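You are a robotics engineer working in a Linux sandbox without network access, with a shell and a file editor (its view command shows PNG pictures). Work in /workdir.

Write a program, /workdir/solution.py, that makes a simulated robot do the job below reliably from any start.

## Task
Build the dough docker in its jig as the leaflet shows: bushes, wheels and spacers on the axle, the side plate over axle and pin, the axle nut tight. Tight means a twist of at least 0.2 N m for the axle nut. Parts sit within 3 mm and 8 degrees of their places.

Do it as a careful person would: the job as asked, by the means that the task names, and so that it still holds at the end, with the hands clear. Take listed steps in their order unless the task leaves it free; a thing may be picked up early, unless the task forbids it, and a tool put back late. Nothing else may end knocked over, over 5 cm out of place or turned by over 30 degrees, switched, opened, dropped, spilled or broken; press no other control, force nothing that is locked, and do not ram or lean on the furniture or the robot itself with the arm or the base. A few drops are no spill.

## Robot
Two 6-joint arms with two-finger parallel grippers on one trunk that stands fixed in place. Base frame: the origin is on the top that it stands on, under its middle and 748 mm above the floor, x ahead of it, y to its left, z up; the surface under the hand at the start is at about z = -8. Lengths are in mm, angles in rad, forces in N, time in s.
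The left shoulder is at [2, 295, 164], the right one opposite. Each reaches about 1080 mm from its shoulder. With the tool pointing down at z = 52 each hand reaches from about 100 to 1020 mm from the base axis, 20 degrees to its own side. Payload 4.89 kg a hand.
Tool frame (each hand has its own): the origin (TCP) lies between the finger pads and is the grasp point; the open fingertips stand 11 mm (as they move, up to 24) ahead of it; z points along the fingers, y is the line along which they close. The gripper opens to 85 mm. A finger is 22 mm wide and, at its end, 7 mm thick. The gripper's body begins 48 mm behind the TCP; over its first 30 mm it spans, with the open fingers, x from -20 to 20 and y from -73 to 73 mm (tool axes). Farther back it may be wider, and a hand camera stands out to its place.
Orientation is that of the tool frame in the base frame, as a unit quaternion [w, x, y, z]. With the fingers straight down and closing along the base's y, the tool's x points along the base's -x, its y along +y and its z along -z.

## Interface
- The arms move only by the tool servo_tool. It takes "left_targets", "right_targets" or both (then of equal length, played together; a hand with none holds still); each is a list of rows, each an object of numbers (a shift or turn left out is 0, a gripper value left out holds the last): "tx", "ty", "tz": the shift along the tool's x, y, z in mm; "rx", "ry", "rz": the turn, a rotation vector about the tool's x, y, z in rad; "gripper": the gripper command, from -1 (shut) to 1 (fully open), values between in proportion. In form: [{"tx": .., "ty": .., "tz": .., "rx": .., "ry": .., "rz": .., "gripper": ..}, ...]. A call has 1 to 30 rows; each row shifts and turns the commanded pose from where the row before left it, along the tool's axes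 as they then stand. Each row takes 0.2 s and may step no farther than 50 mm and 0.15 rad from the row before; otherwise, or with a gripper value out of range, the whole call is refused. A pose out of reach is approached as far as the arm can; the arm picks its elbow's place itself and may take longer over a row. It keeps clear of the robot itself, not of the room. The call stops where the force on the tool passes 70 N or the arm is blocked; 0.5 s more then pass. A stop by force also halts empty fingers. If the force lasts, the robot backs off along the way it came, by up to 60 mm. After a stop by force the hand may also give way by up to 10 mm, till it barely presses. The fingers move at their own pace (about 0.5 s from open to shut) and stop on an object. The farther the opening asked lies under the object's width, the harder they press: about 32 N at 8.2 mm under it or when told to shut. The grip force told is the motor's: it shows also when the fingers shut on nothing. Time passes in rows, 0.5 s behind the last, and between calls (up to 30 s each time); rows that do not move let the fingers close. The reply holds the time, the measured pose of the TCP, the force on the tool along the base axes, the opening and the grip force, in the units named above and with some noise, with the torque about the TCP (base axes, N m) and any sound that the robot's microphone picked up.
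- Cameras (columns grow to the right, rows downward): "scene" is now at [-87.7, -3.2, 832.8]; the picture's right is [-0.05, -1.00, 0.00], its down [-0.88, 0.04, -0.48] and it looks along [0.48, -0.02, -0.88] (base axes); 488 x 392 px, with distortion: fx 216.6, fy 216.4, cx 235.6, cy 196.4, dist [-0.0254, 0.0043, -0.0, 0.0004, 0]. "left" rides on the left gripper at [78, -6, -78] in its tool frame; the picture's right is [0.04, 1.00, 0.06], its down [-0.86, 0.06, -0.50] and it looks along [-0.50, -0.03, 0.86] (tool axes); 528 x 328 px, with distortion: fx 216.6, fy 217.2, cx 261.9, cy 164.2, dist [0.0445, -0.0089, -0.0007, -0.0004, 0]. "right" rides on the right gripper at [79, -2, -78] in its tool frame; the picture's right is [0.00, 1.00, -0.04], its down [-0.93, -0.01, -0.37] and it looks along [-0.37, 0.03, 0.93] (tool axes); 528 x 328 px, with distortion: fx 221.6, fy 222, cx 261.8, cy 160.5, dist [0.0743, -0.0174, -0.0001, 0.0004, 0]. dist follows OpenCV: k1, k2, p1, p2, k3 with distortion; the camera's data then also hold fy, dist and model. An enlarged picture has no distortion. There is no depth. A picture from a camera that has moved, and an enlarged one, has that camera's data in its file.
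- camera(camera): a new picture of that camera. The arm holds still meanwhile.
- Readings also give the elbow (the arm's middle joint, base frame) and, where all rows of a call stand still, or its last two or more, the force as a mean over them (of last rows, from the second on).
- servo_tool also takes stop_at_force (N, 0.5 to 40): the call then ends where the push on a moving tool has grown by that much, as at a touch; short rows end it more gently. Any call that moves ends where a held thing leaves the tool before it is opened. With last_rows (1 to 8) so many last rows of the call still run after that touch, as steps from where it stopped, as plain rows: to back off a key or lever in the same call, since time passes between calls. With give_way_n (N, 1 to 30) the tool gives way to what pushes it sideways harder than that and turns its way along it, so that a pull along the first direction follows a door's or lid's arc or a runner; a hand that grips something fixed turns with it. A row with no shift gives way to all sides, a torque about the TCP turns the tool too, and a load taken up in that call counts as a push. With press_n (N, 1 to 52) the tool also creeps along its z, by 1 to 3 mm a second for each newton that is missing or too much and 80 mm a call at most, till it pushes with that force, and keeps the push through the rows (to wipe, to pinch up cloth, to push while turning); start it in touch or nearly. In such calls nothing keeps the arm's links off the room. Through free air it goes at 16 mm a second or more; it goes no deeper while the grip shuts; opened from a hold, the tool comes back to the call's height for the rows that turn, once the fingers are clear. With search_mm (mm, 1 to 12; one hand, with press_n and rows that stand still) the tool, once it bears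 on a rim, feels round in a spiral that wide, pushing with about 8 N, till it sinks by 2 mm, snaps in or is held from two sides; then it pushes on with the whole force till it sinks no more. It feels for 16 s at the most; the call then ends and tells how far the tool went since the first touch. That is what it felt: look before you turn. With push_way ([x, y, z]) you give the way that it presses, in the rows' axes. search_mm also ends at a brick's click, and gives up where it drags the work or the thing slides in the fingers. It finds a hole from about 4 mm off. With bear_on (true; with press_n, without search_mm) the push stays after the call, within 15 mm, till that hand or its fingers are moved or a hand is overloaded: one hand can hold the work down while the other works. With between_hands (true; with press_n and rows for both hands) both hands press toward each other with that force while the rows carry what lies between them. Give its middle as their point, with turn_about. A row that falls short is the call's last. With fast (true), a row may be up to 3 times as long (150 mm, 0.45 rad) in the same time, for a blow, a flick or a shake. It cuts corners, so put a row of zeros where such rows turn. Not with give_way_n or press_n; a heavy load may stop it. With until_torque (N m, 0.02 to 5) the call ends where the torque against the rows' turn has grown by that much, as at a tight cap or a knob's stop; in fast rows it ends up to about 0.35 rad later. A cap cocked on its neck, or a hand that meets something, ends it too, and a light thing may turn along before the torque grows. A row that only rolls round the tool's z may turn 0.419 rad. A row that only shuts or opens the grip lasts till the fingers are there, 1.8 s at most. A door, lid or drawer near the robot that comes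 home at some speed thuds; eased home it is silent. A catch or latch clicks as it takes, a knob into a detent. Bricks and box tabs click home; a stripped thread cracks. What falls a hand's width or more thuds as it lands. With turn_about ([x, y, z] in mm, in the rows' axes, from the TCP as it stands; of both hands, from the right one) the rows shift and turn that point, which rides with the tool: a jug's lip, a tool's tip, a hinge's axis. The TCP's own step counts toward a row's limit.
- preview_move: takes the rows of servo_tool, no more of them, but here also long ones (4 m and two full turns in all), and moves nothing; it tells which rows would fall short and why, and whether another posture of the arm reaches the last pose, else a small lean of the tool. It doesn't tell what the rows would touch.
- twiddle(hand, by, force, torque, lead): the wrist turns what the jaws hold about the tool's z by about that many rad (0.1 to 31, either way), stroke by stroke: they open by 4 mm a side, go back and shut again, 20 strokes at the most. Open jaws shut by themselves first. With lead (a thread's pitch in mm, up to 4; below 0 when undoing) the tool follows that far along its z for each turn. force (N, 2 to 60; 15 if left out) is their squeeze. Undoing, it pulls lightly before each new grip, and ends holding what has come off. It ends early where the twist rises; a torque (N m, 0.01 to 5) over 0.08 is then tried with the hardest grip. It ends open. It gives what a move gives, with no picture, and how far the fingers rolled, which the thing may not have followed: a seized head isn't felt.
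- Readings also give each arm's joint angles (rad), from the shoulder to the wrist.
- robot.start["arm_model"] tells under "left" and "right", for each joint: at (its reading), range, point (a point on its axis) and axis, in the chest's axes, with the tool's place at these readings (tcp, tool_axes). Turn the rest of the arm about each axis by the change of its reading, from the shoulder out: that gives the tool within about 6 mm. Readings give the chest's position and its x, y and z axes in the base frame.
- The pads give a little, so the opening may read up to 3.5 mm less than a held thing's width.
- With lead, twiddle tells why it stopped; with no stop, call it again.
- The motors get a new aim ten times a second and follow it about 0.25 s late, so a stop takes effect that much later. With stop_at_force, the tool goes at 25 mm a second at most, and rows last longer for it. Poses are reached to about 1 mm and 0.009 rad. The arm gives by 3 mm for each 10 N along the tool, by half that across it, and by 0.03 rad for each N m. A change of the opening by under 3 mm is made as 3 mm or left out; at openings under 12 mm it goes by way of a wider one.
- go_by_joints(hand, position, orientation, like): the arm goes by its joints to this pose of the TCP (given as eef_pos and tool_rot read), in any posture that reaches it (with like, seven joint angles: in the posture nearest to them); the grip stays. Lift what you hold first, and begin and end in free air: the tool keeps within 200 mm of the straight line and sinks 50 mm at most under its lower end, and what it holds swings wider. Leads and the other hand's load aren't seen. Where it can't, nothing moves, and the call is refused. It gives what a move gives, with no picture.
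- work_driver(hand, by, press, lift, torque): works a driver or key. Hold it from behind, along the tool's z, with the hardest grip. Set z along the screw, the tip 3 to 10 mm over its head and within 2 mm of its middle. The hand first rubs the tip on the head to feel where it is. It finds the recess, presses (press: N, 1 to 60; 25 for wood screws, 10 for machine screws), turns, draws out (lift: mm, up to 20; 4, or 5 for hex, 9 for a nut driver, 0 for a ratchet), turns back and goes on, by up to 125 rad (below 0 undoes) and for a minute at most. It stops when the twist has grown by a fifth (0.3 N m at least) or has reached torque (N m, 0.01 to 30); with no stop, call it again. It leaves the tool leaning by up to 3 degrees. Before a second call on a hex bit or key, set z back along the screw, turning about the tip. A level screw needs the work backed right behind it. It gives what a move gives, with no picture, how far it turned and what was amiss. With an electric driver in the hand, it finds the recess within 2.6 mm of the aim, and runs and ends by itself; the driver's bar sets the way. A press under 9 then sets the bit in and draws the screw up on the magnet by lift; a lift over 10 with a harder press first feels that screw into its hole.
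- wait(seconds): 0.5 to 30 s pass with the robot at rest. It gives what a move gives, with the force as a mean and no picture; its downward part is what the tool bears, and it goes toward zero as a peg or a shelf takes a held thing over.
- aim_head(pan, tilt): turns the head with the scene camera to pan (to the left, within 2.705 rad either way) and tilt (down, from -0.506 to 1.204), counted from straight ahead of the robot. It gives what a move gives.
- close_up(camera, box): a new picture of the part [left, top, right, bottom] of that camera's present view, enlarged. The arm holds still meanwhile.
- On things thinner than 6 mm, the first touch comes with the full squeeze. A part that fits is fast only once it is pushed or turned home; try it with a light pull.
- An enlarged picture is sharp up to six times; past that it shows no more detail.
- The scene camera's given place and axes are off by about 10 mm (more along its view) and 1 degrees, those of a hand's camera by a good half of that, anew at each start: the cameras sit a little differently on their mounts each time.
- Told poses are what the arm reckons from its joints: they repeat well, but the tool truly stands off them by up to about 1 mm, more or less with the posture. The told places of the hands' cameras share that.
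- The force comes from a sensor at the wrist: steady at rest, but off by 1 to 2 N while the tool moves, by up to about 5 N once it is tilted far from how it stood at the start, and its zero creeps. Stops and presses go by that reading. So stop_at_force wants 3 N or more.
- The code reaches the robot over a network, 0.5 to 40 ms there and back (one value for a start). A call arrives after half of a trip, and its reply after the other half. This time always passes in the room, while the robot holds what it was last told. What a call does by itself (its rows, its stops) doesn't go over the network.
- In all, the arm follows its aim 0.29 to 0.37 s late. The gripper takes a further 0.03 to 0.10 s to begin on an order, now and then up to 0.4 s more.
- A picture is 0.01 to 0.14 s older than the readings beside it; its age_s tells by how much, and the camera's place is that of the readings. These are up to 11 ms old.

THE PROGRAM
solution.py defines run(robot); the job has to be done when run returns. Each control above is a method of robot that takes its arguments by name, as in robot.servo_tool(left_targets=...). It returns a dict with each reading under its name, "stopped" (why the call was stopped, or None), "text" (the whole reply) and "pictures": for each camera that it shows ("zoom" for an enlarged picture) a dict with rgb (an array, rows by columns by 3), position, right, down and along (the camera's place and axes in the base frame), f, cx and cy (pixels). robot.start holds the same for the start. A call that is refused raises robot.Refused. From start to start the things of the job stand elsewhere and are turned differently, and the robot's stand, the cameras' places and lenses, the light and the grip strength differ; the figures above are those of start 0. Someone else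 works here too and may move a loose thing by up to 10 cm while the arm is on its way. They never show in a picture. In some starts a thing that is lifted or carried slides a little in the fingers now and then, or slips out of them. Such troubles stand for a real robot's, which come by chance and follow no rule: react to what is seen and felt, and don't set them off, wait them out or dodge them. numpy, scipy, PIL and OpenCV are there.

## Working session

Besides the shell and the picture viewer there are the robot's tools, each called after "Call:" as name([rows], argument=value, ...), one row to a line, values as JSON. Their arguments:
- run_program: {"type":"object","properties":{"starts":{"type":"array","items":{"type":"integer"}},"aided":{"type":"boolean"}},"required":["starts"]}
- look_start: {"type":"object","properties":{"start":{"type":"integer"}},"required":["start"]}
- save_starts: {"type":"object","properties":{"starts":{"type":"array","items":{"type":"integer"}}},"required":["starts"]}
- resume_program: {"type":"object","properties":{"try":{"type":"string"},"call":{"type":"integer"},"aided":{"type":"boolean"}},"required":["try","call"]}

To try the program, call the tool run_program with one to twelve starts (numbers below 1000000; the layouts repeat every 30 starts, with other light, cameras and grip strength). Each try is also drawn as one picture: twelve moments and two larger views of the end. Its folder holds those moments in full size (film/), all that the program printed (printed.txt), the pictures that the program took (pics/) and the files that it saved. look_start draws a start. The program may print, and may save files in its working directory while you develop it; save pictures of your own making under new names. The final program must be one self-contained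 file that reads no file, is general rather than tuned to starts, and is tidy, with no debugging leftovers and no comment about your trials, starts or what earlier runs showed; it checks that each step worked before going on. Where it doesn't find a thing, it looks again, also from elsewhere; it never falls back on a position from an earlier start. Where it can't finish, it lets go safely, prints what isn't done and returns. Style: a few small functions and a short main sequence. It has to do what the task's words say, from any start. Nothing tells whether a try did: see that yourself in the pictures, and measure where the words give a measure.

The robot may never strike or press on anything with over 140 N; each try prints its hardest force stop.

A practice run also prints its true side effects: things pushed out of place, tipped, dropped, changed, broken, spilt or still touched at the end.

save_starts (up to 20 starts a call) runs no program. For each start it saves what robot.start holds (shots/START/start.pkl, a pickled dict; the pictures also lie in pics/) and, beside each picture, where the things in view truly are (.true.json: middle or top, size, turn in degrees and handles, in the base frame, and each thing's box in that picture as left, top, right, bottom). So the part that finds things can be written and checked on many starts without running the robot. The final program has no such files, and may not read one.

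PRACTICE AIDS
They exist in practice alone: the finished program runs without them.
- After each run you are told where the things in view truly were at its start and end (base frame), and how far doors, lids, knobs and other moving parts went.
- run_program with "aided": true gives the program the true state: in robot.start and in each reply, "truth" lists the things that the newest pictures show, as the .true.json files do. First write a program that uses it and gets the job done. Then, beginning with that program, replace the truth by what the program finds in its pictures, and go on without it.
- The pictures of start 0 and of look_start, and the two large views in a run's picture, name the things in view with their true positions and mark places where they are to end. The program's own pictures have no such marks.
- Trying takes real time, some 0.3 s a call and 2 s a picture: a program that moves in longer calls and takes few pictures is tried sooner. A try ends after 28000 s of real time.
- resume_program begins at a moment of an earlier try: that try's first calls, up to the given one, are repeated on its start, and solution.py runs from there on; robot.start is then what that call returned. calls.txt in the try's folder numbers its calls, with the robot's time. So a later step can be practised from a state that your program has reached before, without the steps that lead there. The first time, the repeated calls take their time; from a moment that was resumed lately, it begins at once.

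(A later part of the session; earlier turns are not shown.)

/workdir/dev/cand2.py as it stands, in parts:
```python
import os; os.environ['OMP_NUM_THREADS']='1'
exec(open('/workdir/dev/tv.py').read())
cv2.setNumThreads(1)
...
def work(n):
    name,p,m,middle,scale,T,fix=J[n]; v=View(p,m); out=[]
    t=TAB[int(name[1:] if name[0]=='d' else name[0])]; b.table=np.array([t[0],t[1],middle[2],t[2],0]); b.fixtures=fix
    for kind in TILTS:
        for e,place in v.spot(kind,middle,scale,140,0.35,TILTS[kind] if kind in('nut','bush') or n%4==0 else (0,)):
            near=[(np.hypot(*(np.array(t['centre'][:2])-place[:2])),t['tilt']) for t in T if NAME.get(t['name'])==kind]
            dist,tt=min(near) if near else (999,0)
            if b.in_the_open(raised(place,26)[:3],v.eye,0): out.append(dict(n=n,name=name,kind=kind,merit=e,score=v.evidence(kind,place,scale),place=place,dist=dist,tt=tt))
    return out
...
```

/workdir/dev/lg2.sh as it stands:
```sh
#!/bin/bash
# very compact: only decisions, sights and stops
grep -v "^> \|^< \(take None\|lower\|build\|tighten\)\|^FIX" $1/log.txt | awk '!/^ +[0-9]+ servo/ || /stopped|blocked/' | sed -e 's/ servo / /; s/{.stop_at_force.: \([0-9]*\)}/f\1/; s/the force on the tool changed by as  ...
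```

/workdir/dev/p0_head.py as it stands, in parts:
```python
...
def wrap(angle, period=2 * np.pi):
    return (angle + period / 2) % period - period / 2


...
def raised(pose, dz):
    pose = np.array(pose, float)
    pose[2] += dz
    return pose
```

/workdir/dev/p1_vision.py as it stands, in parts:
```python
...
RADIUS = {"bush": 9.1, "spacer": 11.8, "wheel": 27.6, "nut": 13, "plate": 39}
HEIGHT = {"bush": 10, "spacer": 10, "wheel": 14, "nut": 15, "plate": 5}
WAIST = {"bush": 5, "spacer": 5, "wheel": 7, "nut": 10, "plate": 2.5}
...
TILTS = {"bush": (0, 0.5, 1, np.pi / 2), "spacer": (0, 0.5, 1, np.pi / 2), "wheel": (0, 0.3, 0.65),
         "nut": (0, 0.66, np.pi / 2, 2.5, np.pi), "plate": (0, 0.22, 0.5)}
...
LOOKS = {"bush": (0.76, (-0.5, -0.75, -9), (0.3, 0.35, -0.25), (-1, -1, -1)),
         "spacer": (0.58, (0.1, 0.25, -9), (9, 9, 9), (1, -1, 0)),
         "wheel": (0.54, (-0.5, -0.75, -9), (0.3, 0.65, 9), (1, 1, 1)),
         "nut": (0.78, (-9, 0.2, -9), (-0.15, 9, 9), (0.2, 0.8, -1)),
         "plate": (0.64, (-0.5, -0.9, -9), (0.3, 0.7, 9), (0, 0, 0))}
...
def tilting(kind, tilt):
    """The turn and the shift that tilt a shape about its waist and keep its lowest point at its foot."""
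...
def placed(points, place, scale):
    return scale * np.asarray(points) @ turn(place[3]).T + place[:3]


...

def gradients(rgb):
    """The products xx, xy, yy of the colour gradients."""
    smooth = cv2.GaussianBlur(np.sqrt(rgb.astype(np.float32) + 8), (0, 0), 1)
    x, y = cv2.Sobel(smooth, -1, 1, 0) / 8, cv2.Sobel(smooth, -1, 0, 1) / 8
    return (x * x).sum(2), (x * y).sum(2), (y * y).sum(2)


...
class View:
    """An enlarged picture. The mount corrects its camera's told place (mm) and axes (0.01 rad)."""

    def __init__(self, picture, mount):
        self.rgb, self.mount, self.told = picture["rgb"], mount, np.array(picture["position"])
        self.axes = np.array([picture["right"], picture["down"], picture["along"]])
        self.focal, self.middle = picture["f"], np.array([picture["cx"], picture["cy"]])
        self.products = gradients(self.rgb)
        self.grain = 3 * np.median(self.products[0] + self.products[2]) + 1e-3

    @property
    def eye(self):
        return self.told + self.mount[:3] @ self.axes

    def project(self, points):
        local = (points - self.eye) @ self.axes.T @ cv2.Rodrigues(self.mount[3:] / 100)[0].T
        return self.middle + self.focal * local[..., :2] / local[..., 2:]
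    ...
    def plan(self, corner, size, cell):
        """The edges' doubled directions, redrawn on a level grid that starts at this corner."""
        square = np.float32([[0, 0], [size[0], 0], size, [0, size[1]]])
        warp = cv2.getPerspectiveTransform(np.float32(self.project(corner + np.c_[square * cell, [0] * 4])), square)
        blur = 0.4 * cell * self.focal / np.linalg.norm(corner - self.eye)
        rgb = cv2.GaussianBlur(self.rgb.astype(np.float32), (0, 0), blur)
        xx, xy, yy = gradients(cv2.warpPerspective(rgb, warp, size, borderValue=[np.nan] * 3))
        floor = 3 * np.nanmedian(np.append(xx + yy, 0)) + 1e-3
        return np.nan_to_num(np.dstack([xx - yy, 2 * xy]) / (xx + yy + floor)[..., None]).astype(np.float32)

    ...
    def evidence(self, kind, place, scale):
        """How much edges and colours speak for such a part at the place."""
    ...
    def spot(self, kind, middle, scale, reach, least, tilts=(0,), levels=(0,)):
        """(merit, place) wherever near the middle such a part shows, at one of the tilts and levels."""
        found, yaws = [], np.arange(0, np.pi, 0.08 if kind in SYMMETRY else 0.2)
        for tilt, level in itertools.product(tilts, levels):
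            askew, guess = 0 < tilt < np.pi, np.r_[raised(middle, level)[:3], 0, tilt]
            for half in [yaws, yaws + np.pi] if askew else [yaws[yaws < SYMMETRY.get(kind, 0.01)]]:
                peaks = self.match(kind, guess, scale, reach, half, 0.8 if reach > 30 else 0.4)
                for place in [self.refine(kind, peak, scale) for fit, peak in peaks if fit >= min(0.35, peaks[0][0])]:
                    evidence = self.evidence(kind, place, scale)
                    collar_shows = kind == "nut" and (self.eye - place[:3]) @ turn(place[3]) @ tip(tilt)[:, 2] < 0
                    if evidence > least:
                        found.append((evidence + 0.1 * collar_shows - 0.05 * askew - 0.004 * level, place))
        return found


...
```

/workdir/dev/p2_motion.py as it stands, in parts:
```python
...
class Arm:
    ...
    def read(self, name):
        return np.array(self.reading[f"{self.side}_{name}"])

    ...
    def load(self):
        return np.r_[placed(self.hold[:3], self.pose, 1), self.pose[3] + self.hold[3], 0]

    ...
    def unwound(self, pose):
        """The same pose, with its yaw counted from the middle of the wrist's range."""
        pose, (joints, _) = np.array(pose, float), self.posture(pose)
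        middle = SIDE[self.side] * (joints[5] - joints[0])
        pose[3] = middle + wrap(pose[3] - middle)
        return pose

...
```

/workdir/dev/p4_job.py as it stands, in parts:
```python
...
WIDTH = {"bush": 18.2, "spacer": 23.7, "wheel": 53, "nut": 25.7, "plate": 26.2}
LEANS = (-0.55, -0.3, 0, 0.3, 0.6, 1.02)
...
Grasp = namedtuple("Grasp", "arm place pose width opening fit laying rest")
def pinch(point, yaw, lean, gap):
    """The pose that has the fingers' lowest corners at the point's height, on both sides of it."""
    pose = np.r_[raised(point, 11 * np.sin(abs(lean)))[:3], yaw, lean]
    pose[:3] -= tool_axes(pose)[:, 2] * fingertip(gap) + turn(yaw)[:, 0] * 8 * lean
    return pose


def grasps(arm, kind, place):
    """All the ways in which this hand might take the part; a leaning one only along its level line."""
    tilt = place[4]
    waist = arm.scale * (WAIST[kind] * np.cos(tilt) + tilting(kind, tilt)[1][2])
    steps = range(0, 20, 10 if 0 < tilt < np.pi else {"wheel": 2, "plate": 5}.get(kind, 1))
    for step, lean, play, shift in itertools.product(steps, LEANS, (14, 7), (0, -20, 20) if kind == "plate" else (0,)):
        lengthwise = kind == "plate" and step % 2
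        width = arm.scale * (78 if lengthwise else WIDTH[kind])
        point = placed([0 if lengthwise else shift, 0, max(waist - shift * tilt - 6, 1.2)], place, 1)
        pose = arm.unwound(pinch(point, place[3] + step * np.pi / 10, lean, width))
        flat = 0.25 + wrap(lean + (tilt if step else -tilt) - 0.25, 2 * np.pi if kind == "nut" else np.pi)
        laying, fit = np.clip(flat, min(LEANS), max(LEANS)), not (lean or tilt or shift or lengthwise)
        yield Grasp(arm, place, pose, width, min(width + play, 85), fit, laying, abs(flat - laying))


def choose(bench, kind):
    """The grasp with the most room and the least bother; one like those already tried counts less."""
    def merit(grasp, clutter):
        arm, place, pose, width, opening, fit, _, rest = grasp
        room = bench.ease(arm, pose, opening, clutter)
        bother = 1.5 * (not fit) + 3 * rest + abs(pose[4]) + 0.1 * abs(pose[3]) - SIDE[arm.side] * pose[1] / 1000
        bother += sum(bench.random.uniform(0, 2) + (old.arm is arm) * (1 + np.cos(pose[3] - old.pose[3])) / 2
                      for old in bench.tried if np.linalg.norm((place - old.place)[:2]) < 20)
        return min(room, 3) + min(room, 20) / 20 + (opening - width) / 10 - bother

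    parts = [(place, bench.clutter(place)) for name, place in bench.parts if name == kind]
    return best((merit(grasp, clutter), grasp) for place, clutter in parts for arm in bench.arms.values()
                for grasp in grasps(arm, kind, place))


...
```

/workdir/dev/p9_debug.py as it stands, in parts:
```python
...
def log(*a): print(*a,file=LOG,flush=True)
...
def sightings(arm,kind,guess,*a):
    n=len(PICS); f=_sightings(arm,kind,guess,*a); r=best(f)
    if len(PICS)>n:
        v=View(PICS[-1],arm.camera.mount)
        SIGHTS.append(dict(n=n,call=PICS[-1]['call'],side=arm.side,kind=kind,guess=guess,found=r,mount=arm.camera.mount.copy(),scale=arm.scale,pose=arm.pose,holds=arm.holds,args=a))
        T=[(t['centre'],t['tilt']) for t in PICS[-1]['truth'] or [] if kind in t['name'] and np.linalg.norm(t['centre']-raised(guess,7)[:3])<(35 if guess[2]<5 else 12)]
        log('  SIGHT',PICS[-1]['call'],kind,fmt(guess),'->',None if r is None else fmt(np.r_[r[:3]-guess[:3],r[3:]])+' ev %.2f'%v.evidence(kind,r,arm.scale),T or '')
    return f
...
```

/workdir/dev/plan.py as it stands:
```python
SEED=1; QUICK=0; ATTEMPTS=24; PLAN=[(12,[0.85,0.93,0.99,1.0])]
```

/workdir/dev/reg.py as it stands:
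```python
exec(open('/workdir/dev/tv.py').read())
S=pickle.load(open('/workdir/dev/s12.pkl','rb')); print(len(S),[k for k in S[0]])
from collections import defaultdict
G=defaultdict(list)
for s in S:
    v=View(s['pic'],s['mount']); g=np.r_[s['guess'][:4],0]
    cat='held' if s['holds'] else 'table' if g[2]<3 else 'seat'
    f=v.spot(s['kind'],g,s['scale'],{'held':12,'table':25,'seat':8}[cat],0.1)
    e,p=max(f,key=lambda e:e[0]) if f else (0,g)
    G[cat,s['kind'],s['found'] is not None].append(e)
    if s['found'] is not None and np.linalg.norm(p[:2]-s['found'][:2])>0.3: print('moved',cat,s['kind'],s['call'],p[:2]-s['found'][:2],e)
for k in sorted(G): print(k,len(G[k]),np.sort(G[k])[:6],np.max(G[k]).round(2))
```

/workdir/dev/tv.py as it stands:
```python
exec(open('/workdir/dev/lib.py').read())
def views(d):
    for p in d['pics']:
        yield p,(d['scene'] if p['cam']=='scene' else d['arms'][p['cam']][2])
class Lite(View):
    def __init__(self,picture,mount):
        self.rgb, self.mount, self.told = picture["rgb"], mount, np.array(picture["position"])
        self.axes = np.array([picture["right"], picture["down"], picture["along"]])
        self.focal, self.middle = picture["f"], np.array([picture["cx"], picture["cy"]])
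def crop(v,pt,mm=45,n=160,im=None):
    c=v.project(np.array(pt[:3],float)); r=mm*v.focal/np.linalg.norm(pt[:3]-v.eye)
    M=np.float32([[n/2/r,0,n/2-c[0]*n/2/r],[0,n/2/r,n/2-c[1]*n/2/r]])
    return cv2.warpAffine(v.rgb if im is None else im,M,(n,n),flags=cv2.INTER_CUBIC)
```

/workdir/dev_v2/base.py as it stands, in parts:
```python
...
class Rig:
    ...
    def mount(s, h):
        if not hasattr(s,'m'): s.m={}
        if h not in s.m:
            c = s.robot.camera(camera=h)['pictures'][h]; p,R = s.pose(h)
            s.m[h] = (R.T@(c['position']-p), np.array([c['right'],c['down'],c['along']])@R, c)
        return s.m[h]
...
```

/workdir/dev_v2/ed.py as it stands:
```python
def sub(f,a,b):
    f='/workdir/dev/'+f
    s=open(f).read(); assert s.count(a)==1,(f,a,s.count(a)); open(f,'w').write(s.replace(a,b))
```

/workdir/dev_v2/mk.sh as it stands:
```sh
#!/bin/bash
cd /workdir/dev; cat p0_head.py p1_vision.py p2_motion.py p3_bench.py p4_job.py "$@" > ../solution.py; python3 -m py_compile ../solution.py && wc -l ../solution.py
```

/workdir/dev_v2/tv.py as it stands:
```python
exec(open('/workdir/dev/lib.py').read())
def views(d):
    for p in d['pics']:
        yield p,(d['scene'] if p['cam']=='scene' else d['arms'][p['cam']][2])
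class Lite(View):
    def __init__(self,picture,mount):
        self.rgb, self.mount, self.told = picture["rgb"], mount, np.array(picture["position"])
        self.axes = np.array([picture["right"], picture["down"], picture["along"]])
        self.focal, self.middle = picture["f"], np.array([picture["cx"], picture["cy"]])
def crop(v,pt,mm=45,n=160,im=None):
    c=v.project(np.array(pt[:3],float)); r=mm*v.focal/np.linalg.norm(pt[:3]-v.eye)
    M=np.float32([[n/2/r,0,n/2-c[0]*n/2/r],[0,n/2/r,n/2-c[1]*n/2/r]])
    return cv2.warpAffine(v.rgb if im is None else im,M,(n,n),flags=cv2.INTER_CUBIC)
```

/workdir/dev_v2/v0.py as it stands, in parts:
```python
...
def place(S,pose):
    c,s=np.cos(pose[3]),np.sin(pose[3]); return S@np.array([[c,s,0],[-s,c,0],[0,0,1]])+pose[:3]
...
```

```bash
cd /workdir/dev; cat > /tmp/e.py <<'EOF'
import sys; sys.path.insert(0,'/workdir/dev')
from ed import sub
sub('p1_vision.py','''def gradients(rgb):
    """The products xx, xy, yy of the colour gradients."""
    smooth = cv2.GaussianBlur(np.sqrt(rgb.astype(np.float32) + 8), (0, 0), 1)''','''def gradients(layers):
    """The products xx, xy, yy of the colour gradients."""
    smooth = cv2.GaussianBlur(np.sqrt(layers + 8), (0, 0), 1)''')
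sub('p1_vision.py','''    """An enlarged picture. The mount corrects its camera's told place (mm) and axes (0.01 rad)."""

    def __init__(self, picture, mount):
        self.rgb, self.mount, self.told = picture["rgb"], mount, np.array(picture["position"])
''','''    """An enlarged picture. The mount corrects its camera's told place (mm) and axes (0.01 rad).

    A view for brass has yellowness as a fourth layer, in which glints don't hide the outline.
    """

    def __init__(self, picture, mount, brass=False):
        self.picture, self.mount, self.brass, self.rgb = picture, mount, brass, picture["rgb"]
''')
sub('p1_vision.py','''        self.products = gradients(self.rgb)
''','''        yellow = np.log(self.rgb + 5.0) @ LOOKS["nut"][3] * brass
        self.layers = np.float32(np.dstack([self.rgb, 400 * np.clip(yellow - np.median(yellow), 0.1, 0.6) ** 2]))
        self.products = gradients(self.layers)
''')
sub('p1_vision.py','self.told + self.mount[:3]','self.picture["position"] + self.mount[:3]')
sub('p1_vision.py','''        rgb = cv2.GaussianBlur(self.rgb.astype(np.float32), (0, 0), blur)
        xx, xy, yy = gradients(cv2.warpPerspective(rgb, warp, size, borderValue=[np.nan] * 3))''','''        layers = cv2.GaussianBlur(self.layers, (0, 0), blur)
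        xx, xy, yy = gradients(cv2.warpPerspective(layers, warp, size, borderValue=[np.nan] * 4))''')
sub('p1_vision.py','''        found, yaws = [], np.arange(0, np.pi, 0.08''','''        if kind == "nut" and not self.brass:
            return View(self.picture, self.mount, True).spot(kind, middle, scale, reach, least, tilts, levels)
        found, yaws = [], np.arange(0, np.pi, 0.08''')
sub('tv.py','self.rgb, self.mount, self.told = picture["rgb"], mount, np.array(picture["position"])','self.rgb, self.mount, self.picture = picture["rgb"], mount, picture')
sub('cand2.py','v.evidence(kind,place,scale)','(View(p,m,True) if kind=="nut" else v).evidence(kind,place,scale)')
sub('cand2.py','140,0.35,','140,0.5,')
sub('cand2.py','for kind in TILTS:','for kind in ("nut",):')
EOF
python3 /tmp/e.py; python3 reg.py 2>&1 | cut -c1-150; (time python3 cand2.py) 2>&1 | grep real; python3 - <<'EOF'
import pickle,numpy as np
np.set_printoptions(precision=2,suppress=True,linewidth=200)
L=pickle.load(open('/workdir/dev/feat.pkl','rb'))
L=[c for c in L if not any(d['n']==c['n'] and d['score']>c['score'] and np.linalg.norm((d['place']-c['place'])[:2])<20 for d in L)]
print(np.sort([c['score'] for c in L if c['dist']<20])); F=sorted([c for c in L if c['dist']>20],key=lambda c:-c['score']); print(len(F),[(c['name'],round(c['score'],2).item(),c['place'][:2].round().tolist()) for c in F[:14]])
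EOF
```

```text
261 ['n', 'call', 'side', 'kind', 'guess', 'found', 'mount', 'scale', 'pose', 'holds', 'args', 'start', 'pic']
moved table nut 458 [0.43 0.06] 0.9634715630445208
moved table nut 586 [-0.27 -0.21] 1.045602190473597
moved table nut 677 [ 0.41 -0.34] 0.8093638855165801
moved seat nut 436 [0.5  0.23] 0.9543764252079776
('held', 'bush', True) 10 [0.7  0.7  0.72 0.73 0.74 0.79] 0.95
('held', 'nut', False) 18 [0.47 0.49 0.49 0.49 0.49 0.5 ] 0.86
('held', 'nut', True) 3 [0.85 0.94 0.98] 0.98
('held', 'plate', True) 5 [0.68 0.75 0.78 0.8  0.84] 0.84
('held', 'spacer', True) 20 [0.59 0.71 0.75 0.8  0.81 0.81] 0.99
('held', 'wheel', True) 26 [0.48 0.52 0.52 0.53 0.53 0.53] 0.69
('seat', 'bush', True) 10 [0.54 0.55 0.55 0.58 0.58 0.66] 0.75
('seat', 'nut', False) 10 [0. 0. 0. 0. 0. 0.] 0.89
('seat', 'nut', True) 2 [0.91 0.95] 0.95
('seat', 'plate', False) 3 [0.   0.13 0.17] 0.17
('seat', 'plate', True) 5 [0.62 0.65 0.71 0.73 0.76] 0.76
('seat', 'spacer', True) 20 [0.65 0.67 0.67 0.68 0.7  0.7 ] 0.86
('seat', 'wheel', True) 25 [0.53 0.57 0.58 0.6  0.6  0.61] 0.91
('table', 'bush', True) 12 [1.01 1.02 1.04 1.05 1.06 1.06] 1.16
('table', 'nut', True) 25 [0.74 0.81 0.87 0.96 0.96 0.96] 1.2
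('table', 'plate', True) 8 [0.76 0.83 0.91 0.91 0.92 0.93] 0.98
('table', 'spacer', True) 27 [1.02 1.03 1.06 1.06 1.06 1.06] 1.26
('table', 'wheel', True) 32 [0.78 0.8  0.84 0.87 0.91 0.92] 1.07
real	3m33.188s
[0.52 0.72 0.74 0.94 0.96 1.   1.   1.04 1.05 1.12 1.21 1.22 1.24 1.25 1.25 1.26 1.27 1.29]
36 [('d5', 1.3, [93.0, -125.0]), ('d5', 1.29, [92.0, -124.0]), ('d11', 1.23, [325.0, -141.0]), ('d11', 1.23, [325.0, -141.0]), ('d9', 1.2, [501.0, -184.0]), ('2c361s', 0.86, [183.0, -249.0]), ('d30', 0.79, [463.0, -57.0]), ('d11', 0.79, [432.0, 43.0]), ('d5', 0.75, [431.0, -66.0]), ('d11', 0.75, [484.0, 48.0]), ('d9', 0.73, [538.0, -83.0]), ('d3', 0.71, [521.0, -51.0]), ('d7', 0.69, [477.0, 16.0]), ('d11', 0.64, [323.0, 33.0])]
```

```bash
cd /workdir/dev; cat > /tmp/e.py <<'EOF'
import sys; sys.path.insert(0,'/workdir/dev')
from ed import sub
import re
sub('p1_vision.py','"nut": (0.78,','"nut": (0.84,')
s=open('p4_job.py').read()
a=s.index('def grasps('); b=s.index('def choose(')
s=s[:a]+'''def grasps(arm, kind, place):
    """All the ways in which this hand might take the part. A tilted one can't be righted by a grasp across it."""
    tilt, long = place[4], kind == "plate"
    waist = arm.scale * (WAIST[kind] * np.cos(tilt) + tilting(kind, tilt)[1][2])
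    length = 2 * RADIUS[kind] * abs(np.cos(tilt)) + HEIGHT[kind] * np.sin(tilt)
    steps = range(0, 20, 5 if long or 0 < tilt < np.pi else 2 if kind == "wheel" else 1)
    for step, lean, play, shift in itertools.product(steps, LEANS, (14, 7), (0, -20, 20) if long else (0,)):
        across = steps.step == 5 and step % 2
        width = arm.scale * (length if across else WIDTH[kind])
        point = placed([0 if across else shift, 0, max(waist - shift * tilt - 6, 1.2)], place, 1)
        pose = arm.unwound(pinch(point, place[3] + step * np.pi / 10, lean, width))
        flat = 0.25 + wrap(lean + (tilt if step else -tilt) - 0.25, 2 * np.pi if kind == "nut" else np.pi)
        laying = lean if across else np.clip(flat, min(LEANS), max(LEANS))
        fit = not (lean or tilt or shift or across)
        yield Grasp(arm, place, pose, width, min(width + play, 85), fit, laying, abs(flat - laying))


'''+s[b:]
open('p4_job.py','w').write(s)
EOF
python3 /tmp/e.py; ./mk.sh p9_debug.py x_slip.py plan.py
```

```text
1246 ../solution.py
```

Call:
resume_program(try="012_start4", call=410, aided=true)

```text
start 4: the program ran to its end; ended at 1245 s after 303 calls; force stops 0; side effects: none; picture: runs/020_start4/film.png
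truly, at the start (base frame, mm): pin wheel middle [173.0, 48.0, 5.0], turned 61.0 degrees; pin wheel middle [474.0, 31.0, 5.0], turned 172.0 degrees; spacer ring middle [512.0, -335.0, 3.0], turned 38.0 degrees; pin wheel middle [250.0, 220.0, 5.0], turned -139.0 degrees; spacer ring middle [437.0, -230.0, 3.0], turned -74.0 degrees; pin wheel middle [499.0, 152.0, 5.0], turned 171.0 degrees; spacer ring middle [289.0, -165.0, 3.0], turned 114.0 degrees; pin wheel middle [396.0, 176.0, 5.0], turned 135.0 degrees; side plate middle [189.0, 84.0, 0.0], turned 165.0 degrees; axle nut middle [204.0, -120.0, 5.0], turned -37.0 degrees; leaflet middle [664.0, 10.0, 139.0], turned -101.0 degrees; docker frame middle [371.0, -47.0, 87.0], turned -102.0 degrees; wooden rest middle [373.0, -189.0, 5.0], turned 59.0 degrees
truly, at the end (base frame, mm): end bush middle [287.0, -30.0, 140.0], turned -3.0 degrees; pin wheel middle [287.0, -30.0, 128.0], turned -56.0 degrees; spacer ring middle [287.0, -30.0, 116.0], turned -2.0 degrees; pin wheel middle [287.0, -30.0, 104.0], turned -109.0 degrees; pin wheel middle [287.0, -31.0, 35.0], turned -166.0 degrees; pin wheel middle [287.0, -30.0, 81.0], turned 159.0 degrees; pin wheel middle [287.0, -30.0, 58.0], turned 140.0 degrees; side plate middle [312.0, -36.0, 149.0], turned 169.0 degrees; axle nut middle [287.0, -31.0, 158.0], turned 48.0 degrees
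step 13: the nut slipped out of the fingers
drop 0.93
step 13: dropped
drop 0.99
step 13: dropped
step 13: the nut slipped out of the fingers
step 13: the nut has slid in the fingers
built 12
real 1116 s, 303 calls, 114 pics
```

```bash
cd /workdir; dev/lg2.sh runs/020_start4 150 | grep -v "\] -> None $" | sed 's/SIGHT \([0-9]*\) nut \[[^]]*\]/S\1/; s/ ev [0-9.]*//; s/; the commanded.*//' | grep -v "height_on\|free_spot\|f4 "
```

```text
SURVEY nut 1 ((nut,[203.9 -120.1 -1.2 0.00 0.00])) wood 510
  S25 -> [0.2 0.3 0.0 0.00 0.00] [([204, -120, 5], 0)]
< locate [204.1 -119.8 -1.2 0.00 0.00]
< approach (right,[204.1 -119.8 -1.2 0.00 0.00],[204.1 -119.8 26.5 0.00 0.00],25,39,True,0,0.0)
   31 r t605 3  [203.8, -119.7, 96.5] gap 0.0 21.6  3: the held thing left the tool
SURVEY nut 1 ((nut,[204.0 -118.8 -1.2 0.00 0.00])) wood 510
  S52 -> [0.7 0.4 0.0 0.00 0.00] [([204, -118, 5], 0)]
  S55 -> [0.5 0.1 0.0 0.00 0.00] [([204, -118, 5], 0)]
< locate [204.7 -118.4 -1.2 0.00 0.00]
< approach (right,[204.7 -118.4 -1.2 0.00 0.00],[204.7 -118.4 26.5 2.51 0.00],25,39,True,0,0.0)
DROPPED at [287.6 -30.6 213.8 -0.20 0.00]
SURVEY nut 1 ((nut,[316.8 -338.6 -1.2 0.00 0.00])) wood 505
  S97 -> [1.6 -0.8 0.0 0.00 0.00] [([318, -339, 5], 0)]
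  S100 -> [1.7 -0.7 0.0 0.00 0.00] [([318, -339, 5], 0)]
< locate [318.4 -339.4 -1.2 0.00 0.00]
< approach (right,[318.4 -339.4 -1.2 0.00 0.00],[318.4 -339.4 26.5 0.00 0.00],25,39,True,0,0.0)
DROPPED at [287.6 -30.6 213.8 -0.20 0.00]
SURVEY nut 1 ((nut,[217.4 -231.2 -1.2 0.00 3.14])) wood 508
  S142 -> [0.8 0.4 0.0 0.00 3.14] [([218, -231, 5], 180)]
  S145 -> [0.7 -0.1 0.0 0.00 3.14] [([218, -231, 5], 180)]
< locate [218.1 -230.8 -1.2 0.00 3.14]
< approach (right,[218.1 -230.8 -1.2 0.00 3.14],[213.4 -224.2 26.2 -0.94 -0.55],25,39,False,1,1.6)
  S161 -> [-9.6 6.1 0.0 2.21 1.57] [([222, -146, 10], 90)]
  S164 -> [-9.4 5.8 0.0 2.24 1.57] [([222, -146, 10], 90)]
< locate [220.4 -143.9 -1.2 2.21 1.57]
  S168 -> [-0.6 0.6 0.0 2.22 1.57] [([222, -146, 10], 90)]
  S171 -> [-1.0 0.1 0.0 2.17 1.57] [([222, -146, 10], 90)]
< locate [219.8 -143.3 -1.2 2.22 1.57]
< approach (right,[219.8 -143.3 -1.2 2.22 1.57],[215.0 -136.7 31.6 -0.92 -0.55],25,39,False,1,0.0)
   179 r t854 13  [210.1, -150.4, 91.8] gap 0.0 22.9  9: the held thing left the tool
SURVEY nut 1 ((nut,[244.2 -181.0 -1.2 0.00 3.14])) wood 509
  S201 -> [0.5 0.2 0.0 0.00 3.14] [([245, -181, 5], 180)]
  S204 -> [0.5 0.2 0.0 0.00 3.14] [([245, -181, 5], 180)]
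< locate [244.7 -180.8 -1.2 0.00 3.14]
< approach (right,[244.7 -180.8 -1.2 0.00 3.14],[237.0 -178.3 26.2 -0.31 -0.55],25,39,False,1,1.6)
  S220 -> [-11.5 0.3 0.0 2.77 1.57] [([431, -300, 10], 90)]
  S223 -> [-11.4 0.6 0.0 2.80 1.57] [([431, -300, 10], 90)]
< locate [428.5 -299.7 -1.2 2.77 1.57]
  S227 -> [-0.3 0.5 0.0 2.82 1.57] [([431, -300, 10], 90)]
  S230 -> [-0.7 0.9 0.0 2.81 1.57] [([431, -300, 10], 90)]
< locate [428.1 -299.1 -1.2 2.82 1.57]
< approach (right,[428.1 -299.1 -1.2 2.82 1.57],[420.6 -296.2 31.6 -0.32 -0.55],25,39,False,1,0.0)
  S247 -> [-8.1 2.3 0.0 0.00 0.00] [([431, -298, 5], 0)]
  S250 -> [-8.0 3.0 0.0 0.00 0.00] [([431, -298, 5], 0)]
< locate [431.9 -297.7 -1.2 0.00 0.00]
  S254 -> [-0.2 0.1 0.0 0.00 0.00] [([431, -298, 5], 0)]
  S257 -> [-0.4 -0.3 0.0 0.00 0.00] [([431, -298, 5], 0)]
< locate [431.6 -297.6 -1.2 0.00 0.00]
< approach (right,[431.6 -297.6 -1.2 0.00 0.00],[431.6 -297.6 26.5 1.88 0.00],25,39,True,0,0.0)
  S266 -> [2.0 -0.6 0.0 0.00 3.14] [([287, -32, 191], 0)]
!  line_up Trouble('the nut has slid in the fingers')
  S279 -> [-0.2 0.8 0.0 0.00 0.00] [([200, 90, 5], 0)]
  S282 -> [-0.6 1.0 0.0 0.00 0.00] [([200, 90, 5], 0)]
< locate [199.8 90.8 -1.7 0.00 0.00]
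< approach (left,[199.8 90.8 -1.7 0.00 0.00],[199.8 90.8 26.0 0.11 0.00],25,39,True,0,0.0)
  S291 -> [0.2 0.3 0.0 0.00 0.00] [([289, -31, 193], 1)]
< line_up [286.7 -30.5 179.0 -0.20 0.00]
   293 l t1061 10 f9 [286.5, -30.7, 186] gap 25.2 29.6  10: touch 
   294 twidd l t1124 0 {'hand': 'left', 'by': 20, 'lead': 1, 'torque': 0.35} [287, -30.2, 183.5] gap 38.5 0.1  ['fingers rolled: 19.024', 'strokes: 7'
   295 twidd l t1186 0 {'hand': 'left', 'by': 20, 'lead': 1, 'torque': 0.35} [287.4, -29.9, 181] gap 38.5 0.0  ['fingers rolled: 15.708', 'strokes: 6'
   296 twidd l t1235 0 {'hand': 'left', 'by': 20, 'lead': 1, 'torque': 0.35} [286.3, -30, 179.9] gap 38.5 0.0 the twist at the wrist rose to the torqu
  S301 -> [-0.0 -0.1 0.0 0.00 0.00] [([287, -31, 158], 0)]
```

```bash
cd /workdir/dev; cat > /tmp/t.py <<'EOF'
exec(open('/workdir/dev/tv.py').read())
from collections import defaultdict
G=defaultdict(list)
for f in sorted(glob.glob('/workdir/runs/0[12]*/dbg.pkl')):
    d=pickle.load(open(f,'rb'))
    for s in d['sights']:
        p=d['pics'][s['n']]
        if s['kind']!='nut': continue
        T=[t for t in p.get('truth') or [] if 'nut' in t['name'] and np.linalg.norm(t['centre']-raised(s['guess'],7)[:3])<(14 if s['guess'][2]<5 else 5)]
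        if not T or 5<T[0]['tilt']<175: continue
        v=View(p,s['mount'],True); e=[max([e for e,_ in v.spot('nut',s['guess'],s['scale'],14,0,(t,))]+[0]) for t in (0,np.pi)]
        G['held' if s['holds'] else 'table' if s['guess'][2]<5 else 'seat',T[0]['tilt']>90].append(e[1]-0.1-e[0])
for k in sorted(G): A=np.sort(G[k]); print(k,len(A),A[:4],A[-4:])
EOF
python3 /tmp/t.py
```

```text
('held', False) 9 [-0.4  -0.38 -0.37 -0.36] [-0.35 -0.31 -0.3  -0.1 ]
('held', True) 14 [0.22 0.23 0.23 0.26] [0.36 0.36 0.39 0.41]
('seat', False) 5 [-0.69 -0.64 -0.64 -0.62] [-0.64 -0.64 -0.62 -0.43]
('table', False) 37 [-0.43 -0.43 -0.43 -0.41] [-0.3  -0.3  -0.29 -0.29]
('table', True) 13 [0.05 0.05 0.06 0.08] [0.18 0.19 0.19 0.27]
```

```bash
cd /workdir/dev; cat > /tmp/e.py <<'EOF'
import sys; sys.path.insert(0,'/workdir/dev')
from ed import sub
sub('p1_vision.py','evidence + 0.1 * collar_shows - 0.05 * askew - 0.004 * level','evidence + 0.05 * (collar_shows or -askew) - 0.004 * level')
sub('p9_debug.py','v=View(PICS[-1],arm.camera.mount)','v=View(PICS[-1],arm.camera.mount,kind=="nut")')
EOF
python3 /tmp/e.py; grep -n "askew" p1_vision.py; ./mk.sh p9_debug.py; cp -r /workdir/dev /workdir/dev_v3 2>/dev/null; rm -f /workdir/dev_v3/*.pkl; df -h /workdir | tail -1
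```

```text
251:            askew, guess = 0 < tilt < np.pi, np.r_[raised(middle, level)[:3], 0, tilt]
252:            for half in [yaws, yaws + np.pi] if askew else [yaws[yaws < SYMMETRY.get(kind, 0.01)]]:
258:                        found.append((evidence + 0.05 * (collar_shows or -askew) - 0.004 * level, place))
1201 ../solution.py
/dev/vda        252G  4.9G   77G   7% /
```

Call:
run_program(starts=[36,37,39,40,41,32], aided=true)

```text
start 36: the program ran to its end; ended at 882 s after 542 calls; force stops 0; side effects: none; picture: runs/021_start36/film.png
truly, at the start (base frame, mm): pin wheel middle [72.0, 193.0, -1.0], turned 173.0 degrees; spacer ring middle [342.0, 199.0, -3.0], turned 80.0 degrees; pin wheel middle [212.0, -224.0, -1.0], turned -65.0 degrees; spacer ring middle [170.0, -96.0, -3.0], turned -78.0 degrees; pin wheel middle [253.0, 532.0, -1.0], turned -138.0 degrees; pin wheel middle [359.0, 341.0, -1.0], turned 84.0 degrees; pin wheel middle [342.0, -207.0, -1.0], turned 173.0 degrees; side plate middle [404.0, 212.0, -6.0], turned -112.0 degrees; axle nut middle [211.0, 223.0, -1.0], turned -163.0 degrees; leaflet middle [603.0, -43.0, 118.0], turned -95.0 degrees; docker frame middle [351.0, 81.0, 78.0], turned -104.0 degrees; wooden rest middle [335.0, -70.0, -1.0], turned -68.0 degrees
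truly, at the end (base frame, mm): pin wheel middle [271.0, 101.0, 73.0], turned 155.0 degrees; spacer ring middle [271.0, 101.0, 39.0], turned 60.0 degrees; pin wheel middle [271.0, 101.0, 95.0], turned -77.0 degrees; pin wheel middle [271.0, 101.0, 118.0], turned -167.0 degrees; pin wheel middle [271.0, 101.0, 28.0], turned 49.0 degrees; pin wheel middle [271.0, 101.0, 50.0], turned 175.0 degrees; end bush middle [271.0, 101.0, 129.0], turned 70.0 degrees; side plate middle [295.0, 95.0, 138.0], turned 166.0 degrees; axle nut middle [271.0, 101.0, 147.0], turned 155.0 degrees
real 1142 s, 542 calls, 143 pics

start 37: the program ran to its end; ended at 1747 s after 885 calls; force stops 0; side effects: none; picture: runs/021_start37/film.png
truly, at the start (base frame, mm): end bush middle [269.0, 104.0, 5.0], turned -88.0 degrees; pin wheel middle [174.0, 104.0, 7.0], turned -157.0 degrees; spacer ring middle [284.0, -260.0, 5.0], turned 62.0 degrees; pin wheel middle [330.0, -185.0, 7.0], turned 92.0 degrees; spacer ring middle [447.0, -323.0, 5.0], turned 51.0 degrees; pin wheel middle [206.0, 213.0, 7.0], turned -176.0 degrees; pin wheel middle [437.0, 281.0, 7.0], turned -23.0 degrees; pin wheel middle [384.0, 76.0, 7.0], turned 128.0 degrees; end bush middle [465.0, -74.0, 5.0], turned 28.0 degrees; side plate middle [297.0, -359.0, 2.0], turned 160.0 degrees; axle nut middle [365.0, -250.0, 7.0], turned 119.0 degrees; docker frame middle [339.0, -21.0, 91.0], turned -84.0 degrees; leaflet middle [627.0, -74.0, 140.0], turned -86.0 degrees; wooden rest middle [453.0, -171.0, 24.0], turned -79.0 degrees
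truly, at the end (base frame, mm): end bush middle [253.0, -30.0, 26.0], turned -79.0 degrees; pin wheel middle [254.0, -30.0, 85.0], turned -148.0 degrees; spacer ring middle [253.0, -31.0, 73.0], turned 74.0 degrees; pin wheel middle [253.0, -30.0, 61.0], turned 123.0 degrees; spacer ring middle [253.0, -30.0, 49.0], turned 69.0 degrees; pin wheel middle [254.0, -30.0, 132.0], turned 177.0 degrees; pin wheel middle [254.0, -30.0, 38.0], turned -39.0 degrees; pin wheel middle [254.0, -30.0, 109.0], turned -165.0 degrees; end bush middle [253.0, -30.0, 144.0], turned -110.0 degrees; side plate middle [279.0, -27.0, 154.0], turned 6.0 degrees; axle nut middle [253.0, -30.0, 163.0], turned -10.0 degrees; wooden rest middle [453.0, -171.0, 24.0], turned -79.0 degrees
step 7: the spacer is not where it was seen
step 7: the fingers missed the spacer
step 9: the spacer is not where it was seen
real 2552 s, 885 calls, 457 pics

start 39: the program ran to its end; ended at 5452 s after 2472 calls; force stops 0; side effects: none; picture: runs/021_start39/film.png
truly, at the start (base frame, mm): pin wheel middle [493.0, 28.0, 3.0], turned 162.0 degrees; spacer ring middle [426.0, -296.0, 2.0], turned 40.0 degrees; pin wheel middle [216.0, -50.0, 3.0], turned 165.0 degrees; spacer ring middle [519.0, -91.0, 2.0], turned 6.0 degrees; pin wheel middle [442.0, -154.0, 3.0], turned 96.0 degrees; spacer ring middle [550.0, 155.0, 2.0], turned -57.0 degrees; pin wheel middle [346.0, 259.0, 3.0], turned -135.0 degrees; spacer ring middle [206.0, 224.0, 2.0], turned -9.0 degrees; pin wheel middle [208.0, 82.0, 3.0], turned 65.0 degrees; side plate middle [355.0, 65.0, -1.0], turned 23.0 degrees; axle nut middle [475.0, -199.0, 4.0], turned -139.0 degrees; leaflet middle [670.0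, -87.0, 138.0], turned -104.0 degrees; docker frame middle [377.0, -59.0, 85.0], turned -100.0 degrees
truly, at the end (base frame, mm): end bush middle [296.0, -44.0, 136.0], turned 158.0 degrees; pin wheel middle [295.0, -44.0, 79.0], turned -163.0 degrees; spacer ring middle [295.0, -44.0, 67.0], turned 20.0 degrees; pin wheel middle [296.0, -44.0, 125.0], turned 160.0 degrees; spacer ring middle [296.0, -44.0, 113.0], turned -129.0 degrees; pin wheel middle [296.0, -44.0, 102.0], turned -2.0 degrees; spacer ring middle [296.0, -44.0, 90.0], turned -68.0 degrees; pin wheel middle [296.0, -44.0, 33.0], turned -163.0 degrees; pin wheel middle [296.0, -44.0, 56.0], turned 73.0 degrees; side plate middle [320.0, -49.0, 145.0], turned -10.0 degrees; axle nut middle [295.0, -44.0, 155.0], turned 34.0 degrees
step 5: the spacer is not where it was seen
step 5: the spacer is not where it was seen
step 7: the spacer is not where it was seen
step 9: the spacer is not where it was seen
step 9: the spacer is not where it was seen
step 9: the spacer is not where it was seen
step 9: the spacer is not where it was seen
step 9: the spacer is not where it was seen
step 9: the spacer is not where it was seen
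step 9: the spacer is not where it was seen
step 9: the spacer is not where it was seen
step 9: the spacer is not where it was seen
step 9: the spacer is not where it was seen
step 9: the spacer is not where it was seen
real 7745 s, 2472 calls, 1759 pics

start 40: the program ran to its end; ended at 853 s after 467 calls; force stops 0; side effects: none; picture: runs/021_start40/film.png
truly, at the start (base frame, mm): end bush middle [494.0, -19.0, 4.0], turned -88.0 degrees; pin wheel middle [201.0, -159.0, 6.0], turned -31.0 degrees; spacer ring middle [240.0, 180.0, 4.0], turned -39.0 degrees; pin wheel middle [298.0, -81.0, 6.0], turned -172.0 degrees; spacer ring middle [348.0, 222.0, 4.0], turned 130.0 degrees; pin wheel middle [147.0, 324.0, 6.0], turned -53.0 degrees; spacer ring middle [389.0, -16.0, 4.0], turned -5.0 degrees; pin wheel middle [423.0, 232.0, 6.0], turned 41.0 degrees; spacer ring middle [383.0, -315.0, 4.0], turned -149.0 degrees; pin wheel middle [167.0, 193.0, 6.0], turned 131.0 degrees; end bush middle [358.0, -49.0, 4.0], turned -125.0 degrees; side plate middle [244.0, -108.0, 2.0], turned 124.0 degrees; axle nut middle [301.0, -178.0, 7.0], turned 30.0 degrees; leaflet middle [617.0, 187.0, 124.0], turned -73.0 degrees; docker frame middle [355.0, 65.0, 86.0], turned -81.0 degrees; wooden rest middle [437.0, -129.0, 7.0], turned -109.0 degrees
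truly, at the end (base frame, mm): end bush middle [274.0, 52.0, 24.0], turned -76.0 degrees; pin wheel middle [274.0, 52.0, 58.0], turned -18.0 degrees; pin wheel middle [274.0, 52.0, 80.0], turned -179.0 degrees; pin wheel middle [274.0, 52.0, 125.0], turned -35.0 degrees; spacer ring middle [274.0, 52.0, 114.0], turned -65.0 degrees; pin wheel middle [275.0, 52.0, 35.0], turned 35.0 degrees; pin wheel middle [274.0, 52.0, 103.0], turned 160.0 degrees; end bush middle [274.0, 52.0, 136.0], turned -93.0 degrees; side plate middle [299.0, 56.0, 145.0], turned -170.0 degrees; axle nut middle [275.0, 52.0, 155.0], turned 34.0 degrees; leaflet middle [617.0, 187.0, 124.0], turned -73.0 degrees
real 1368 s, 467 calls, 126 pics

start 41: the program ran to its end; ended at 894 s after 457 calls; force stops 0; side effects: none; picture: runs/021_start41/film.png
truly, at the start (base frame, mm): end bush middle [331.0, -115.0, 0.0], turned 102.0 degrees; pin wheel middle [94.0, 62.0, 2.0], turned 127.0 degrees; spacer ring middle [415.0, 111.0, 0.0], turned 57.0 degrees; pin wheel middle [134.0, 217.0, 2.0], turned -122.0 degrees; spacer ring middle [118.0, -215.0, 0.0], turned 139.0 degrees; pin wheel middle [427.0, 267.0, 2.0], turned -36.0 degrees; spacer ring middle [485.0, -78.0, 0.0], turned 70.0 degrees; pin wheel middle [364.0, 330.0, 2.0], turned 25.0 degrees; spacer ring middle [233.0, 101.0, 0.0], turned -158.0 degrees; pin wheel middle [315.0, 171.0, 2.0], turned 61.0 degrees; side plate middle [344.0, 66.0, -2.0], turned -176.0 degrees; axle nut middle [328.0, -167.0, 3.0], turned 111.0 degrees; leaflet middle [638.0, 57.0, 119.0], turned -84.0 degrees; docker frame middle [347.0, -5.0, 86.0], turned -84.0 degrees; wooden rest middle [414.0, -180.0, 2.0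], turned -85.0 degrees
truly, at the end (base frame, mm): end bush middle [262.0, -13.0, 139.0], turned -31.0 degrees; pin wheel middle [262.0, -13.0, 103.0], turned 159.0 degrees; spacer ring middle [262.0, -13.0, 68.0], turned 29.0 degrees; pin wheel middle [262.0, -13.0, 127.0], turned -112.0 degrees; pin wheel middle [262.0, -13.0, 56.0], turned -17.0 degrees; spacer ring middle [262.0, -13.0, 92.0], turned 7.0 degrees; pin wheel middle [262.0, -13.0, 33.0], turned 35.0 degrees; pin wheel middle [262.0, -13.0, 80.0], turned 69.0 degrees; side plate middle [288.0, -10.0, 148.0], turned -175.0 degrees; axle nut middle [262.0, -13.0, 158.0], turned -12.0 degrees
step 11: the fingers missed the bush
real 1398 s, 457 calls, 104 pics

start 32: the program ran to its end; ended at 754 s after 436 calls; force stops 0; side effects: none; picture: runs/021_start32/film.png
truly, at the start (base frame, mm): end bush middle [367.0, 293.0, 0.0], turned -172.0 degrees; pin wheel middle [143.0, -170.0, 2.0], turned 46.0 degrees; spacer ring middle [299.0, -219.0, 0.0], turned 138.0 degrees; pin wheel middle [437.0, 74.0, 2.0], turned 151.0 degrees; spacer ring middle [310.0, 155.0, 0.0], turned -115.0 degrees; pin wheel middle [258.0, -166.0, 2.0], turned 85.0 degrees; spacer ring middle [16.0, -178.0, 0.0], turned 123.0 degrees; pin wheel middle [326.0, -170.0, 2.0], turned -109.0 degrees; spacer ring middle [185.0, -250.0, 0.0], turned 173.0 degrees; pin wheel middle [382.0, 188.0, 2.0], turned -115.0 degrees; side plate middle [221.0, 4.0, -2.0], turned -157.0 degrees; axle nut middle [326.0, -307.0, 3.0], turned -81.0 degrees; docker frame middle [361.0, -92.0, 83.0], turned -101.0 degrees; leaflet middle [616.0, -142.0, 119.0], turned -99.0 degrees; wooden rest middle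 [393.0, -268.0, 3.0], turned -47.0 degrees
truly, at the end (base frame, mm): end bush middle [279.0, -75.0, 20.0], turned 166.0 degrees; pin wheel middle [279.0, -76.0, 122.0], turned 15.0 degrees; pin wheel middle [279.0, -76.0, 54.0], turned 141.0 degrees; pin wheel middle [279.0, -76.0, 77.0], turned 124.0 degrees; pin wheel middle [279.0, -76.0, 100.0], turned 142.0 degrees; pin wheel middle [279.0, -75.0, 31.0], turned -127.0 degrees; end bush middle [279.0, -76.0, 134.0], turned 43.0 degrees; side plate middle [303.0, -81.0, 143.0], turned 169.0 degrees; axle nut middle [279.0, -76.0, 152.0], turned 136.0 degrees; leaflet middle [616.0, -142.0, 119.0], turned -99.0 degrees; wooden rest middle [393.0, -268.0, 3.0], turned -47.0 degrees
step 11: the bush has slid in the fingers
real 1042 s, 436 calls, 91 pics
```

```bash
cd /workdir; f() { dev/lg2.sh runs/$1 400 | grep "spacer" | sed 's/SIGHT \([0-9]*\) spacer/S\1/; s/,(\(wheel\|bush\|nut\|plate\).*//; s/ 0.00 0.00//g; s/spacer,//g' | grep -v "^SURVEY \(wheel\|bush\|nut\|plate\)"| cut -c1-170; }; f 021_start39 | head -64
```

```text
  S128 [205.9 222.9 -3.3] -> [-0.4 0.7 0.0] ev 1.17 [([206, 224, 2], 0)]
  S144 [260.0 180.0 -3.3 -0.00 0.00] -> [-0.3 -0.2 0.0 3.09 0.50] ev 0.95 [([260, 180, 2], 0)]
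  S148 [259.7 179.8 -3.3 3.09 0.50] -> [0.1 0.4 0.0 3.28 0.50] ev 0.89 [([260, 180, 2], 0)]
  S164 [260.0 180.0 -3.3 3.27 0.00] -> [-2.4 0.4 0.0] ev 1.25 [([258, 181, 2], 0)]
  S173 [294.4 -45.5 182.3 1.89 0.00] -> [-0.1 0.1 0.0] ev 0.85 [([294, -45, 187], 0)]
  S181 [295.0 -44.7 40.2 -0.17 0.00] -> [-0.7 -0.4 0.0] ev 0.83 [([295, -45, 45], 0)]
SURVEY spacer 7 (([548.3 154.5 -2.6])
  S224 [548.3 154.5 -3.3] -> None [([550, 155, 2], 0)]
!  approach Trouble('the spacer is not where it was seen')
SURVEY spacer 7 (([518.2 -92.3 -2.6])
  S253 [518.2 -92.3 -2.6] -> None [([519, -91, 2], 0)]
  S256 [518.2 -92.3 -2.6] -> [0.9 1.1 0.0] ev 1.15 [([519, -91, 2], 0)]
!  approach Trouble('the spacer is not where it was seen')
SURVEY spacer 6 ((nut,[420.1 -292.1 -2.6])
SURVEY spacer 7 (([424.9 -296.5 -2.6])
  S321 [424.9 -296.5 -2.6] -> [1.0 0.5 0.0] ev 1.16 [([426, -296, 2], 0)]
  S324 [424.9 -296.5 -2.6] -> [1.0 -0.1 0.0] ev 1.15 [([426, -296, 2], 0)]
  S333 [293.4 -45.1 181.5 -0.17 0.00] -> [0.3 -0.6 0.0] ev 0.86 [([294, -45, 186], 0)]
  S341 [295.0 -44.6 63.7 -0.17 0.00] -> [-0.4 0.4 0.0] ev 0.68 [([295, -44, 68], 0)]
SURVEY spacer 5 ((bush,[232.4 -368.4 -2.6])
SURVEY spacer 5 ((bush,[232.5 -368.4 -2.6])
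SURVEY spacer 5 ((wheel,[215.8 -49.9 -2.6 0.37 0.00])
SURVEY spacer 6 (([545.2 160.7 -2.6 5.55 0.50])
  S483 [545.2 160.7 -3.3 5.55 0.50] -> [4.5 -5.5 0.0] ev 1.21 [([550, 155, 2], 0)]
  S486 [545.2 160.7 -3.3 5.55 0.50] -> [4.1 -5.4 0.0] ev 1.19 [([550, 155, 2], 0)]
  S490 [549.7 155.3 -3.3] -> [-0.4 -0.0 0.0] ev 1.17 [([550, 155, 2], 0)]
  S493 [549.7 155.3 -3.3] -> [-2.0 0.9 0.0 5.52 1.57] ev 0.65 [([550, 155, 2], 0)]
!  approach Trouble('the spacer is not where it was seen')
SURVEY spacer 5 ((bush,[233.9 -371.5 -2.6])
SURVEY spacer 5 ((bush,[232.4 -368.4 -2.6])
SURVEY spacer 5 ((wheel,[215.8 -49.9 -2.6 0.37 0.00])
SURVEY spacer 6 (([545.3 160.7 -2.6 5.50 0.50])
  S614 [545.3 160.7 -2.6 5.50 0.50] -> [4.8 -5.5 0.0] ev 1.16 [([550, 155, 2], 0)]
  S617 [545.3 160.7 -2.6 5.50 0.50] -> [4.5 -5.9 0.0] ev 1.20 [([550, 155, 2], 0)]
  S621 [550.2 155.1 -2.6] -> [-0.9 0.3 0.0] ev 1.18 [([550, 155, 2], 0)]
  S624 [550.2 155.1 -2.6] -> [-1.1 0.5 0.0] ev 1.18 [([550, 155, 2], 0)]
  S633 [294.2 -44.5 181.3 -0.18 0.00] -> [0.2 -0.2 0.0] ev 0.86 [([295, -44, 185], 1)]
  S641 [295.0 -44.6 86.7 -0.17 0.00] -> [-0.7 0.4 0.0] ev 0.74 [([295, -45, 90], 0)]
SURVEY spacer 4 ((bush,[234.0 -371.5 -2.6])
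SURVEY spacer 4 ((bush,[232.5 -368.4 -2.6])
SURVEY spacer 5 (([514.9 -97.9 -2.6 5.91 1.57])
  S757 [514.9 -97.9 -2.6 5.91 1.57] -> None [([519, -91, 2], 0)]
  S760 [514.9 -97.9 -2.6 5.91 1.57] -> [4.0 7.5 0.0] ev 0.83 [([519, -91, 2], 0)]
!  approach Trouble('the spacer is not where it was seen')
SURVEY spacer 4 ((bush,[232.3 -368.3 -2.6])
SURVEY spacer 4 ((bush,[232.5 -368.4 -2.6])
SURVEY spacer 4 ((wheel,[215.8 -49.9 -2.6 0.37 0.00])
SURVEY spacer 4 ((wheel,[215.8 -49.9 -2.6 0.37 0.00])
SURVEY spacer 5 (([518.2 -95.4 -2.6 0.67 1.57])
  S911 [518.2 -95.4 -3.3 0.67 1.57] -> [0.6 4.7 0.0] ev 1.14 [([519, -91, 2], 0)]
  S914 [518.2 -95.4 -3.3 0.67 1.57] -> [2.7 9.0 0.0 3.90 0.50] ev 0.64 [([519, -91, 2], 0)]
  S918 [518.7 -90.7 -3.3] -> None [([519, -91, 2], 0)]
  S921 [518.7 -90.7 -3.3] -> None [([519, -91, 2], 0)]
!  approach Trouble('the spacer is not where it was seen')
SURVEY spacer 5 ((bush,[232.4 -370.7 -2.6])
SURVEY spacer 5 ((nut,[516.1 -97.1 -2.6])
SURVEY spacer 5 ((nut,[516.1 -97.1 -2.6])
SURVEY spacer 5 ((nut,[516.1 -97.1 -2.6])
SURVEY spacer 5 (([518.4 -95.3 -2.6 0.69 1.57])
  S1072 [518.4 -95.3 -3.3 0.69 1.57] -> [0.5 4.3 0.0] ev 1.15 [([519, -91, 2], 0)]
  S1075 [518.4 -95.3 -3.3 0.69 1.57] -> [1.5 13.3 10.0 2.66 0.50] ev 0.72 [([519, -91, 2], 0)]
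  S1079 [518.9 -90.9 -3.3] -> None [([519, -91, 2], 0)]
  S1082 [518.9 -90.9 -3.3] -> None [([519, -91, 2], 0)]
!  approach Trouble('the spacer is not where it was seen')
```

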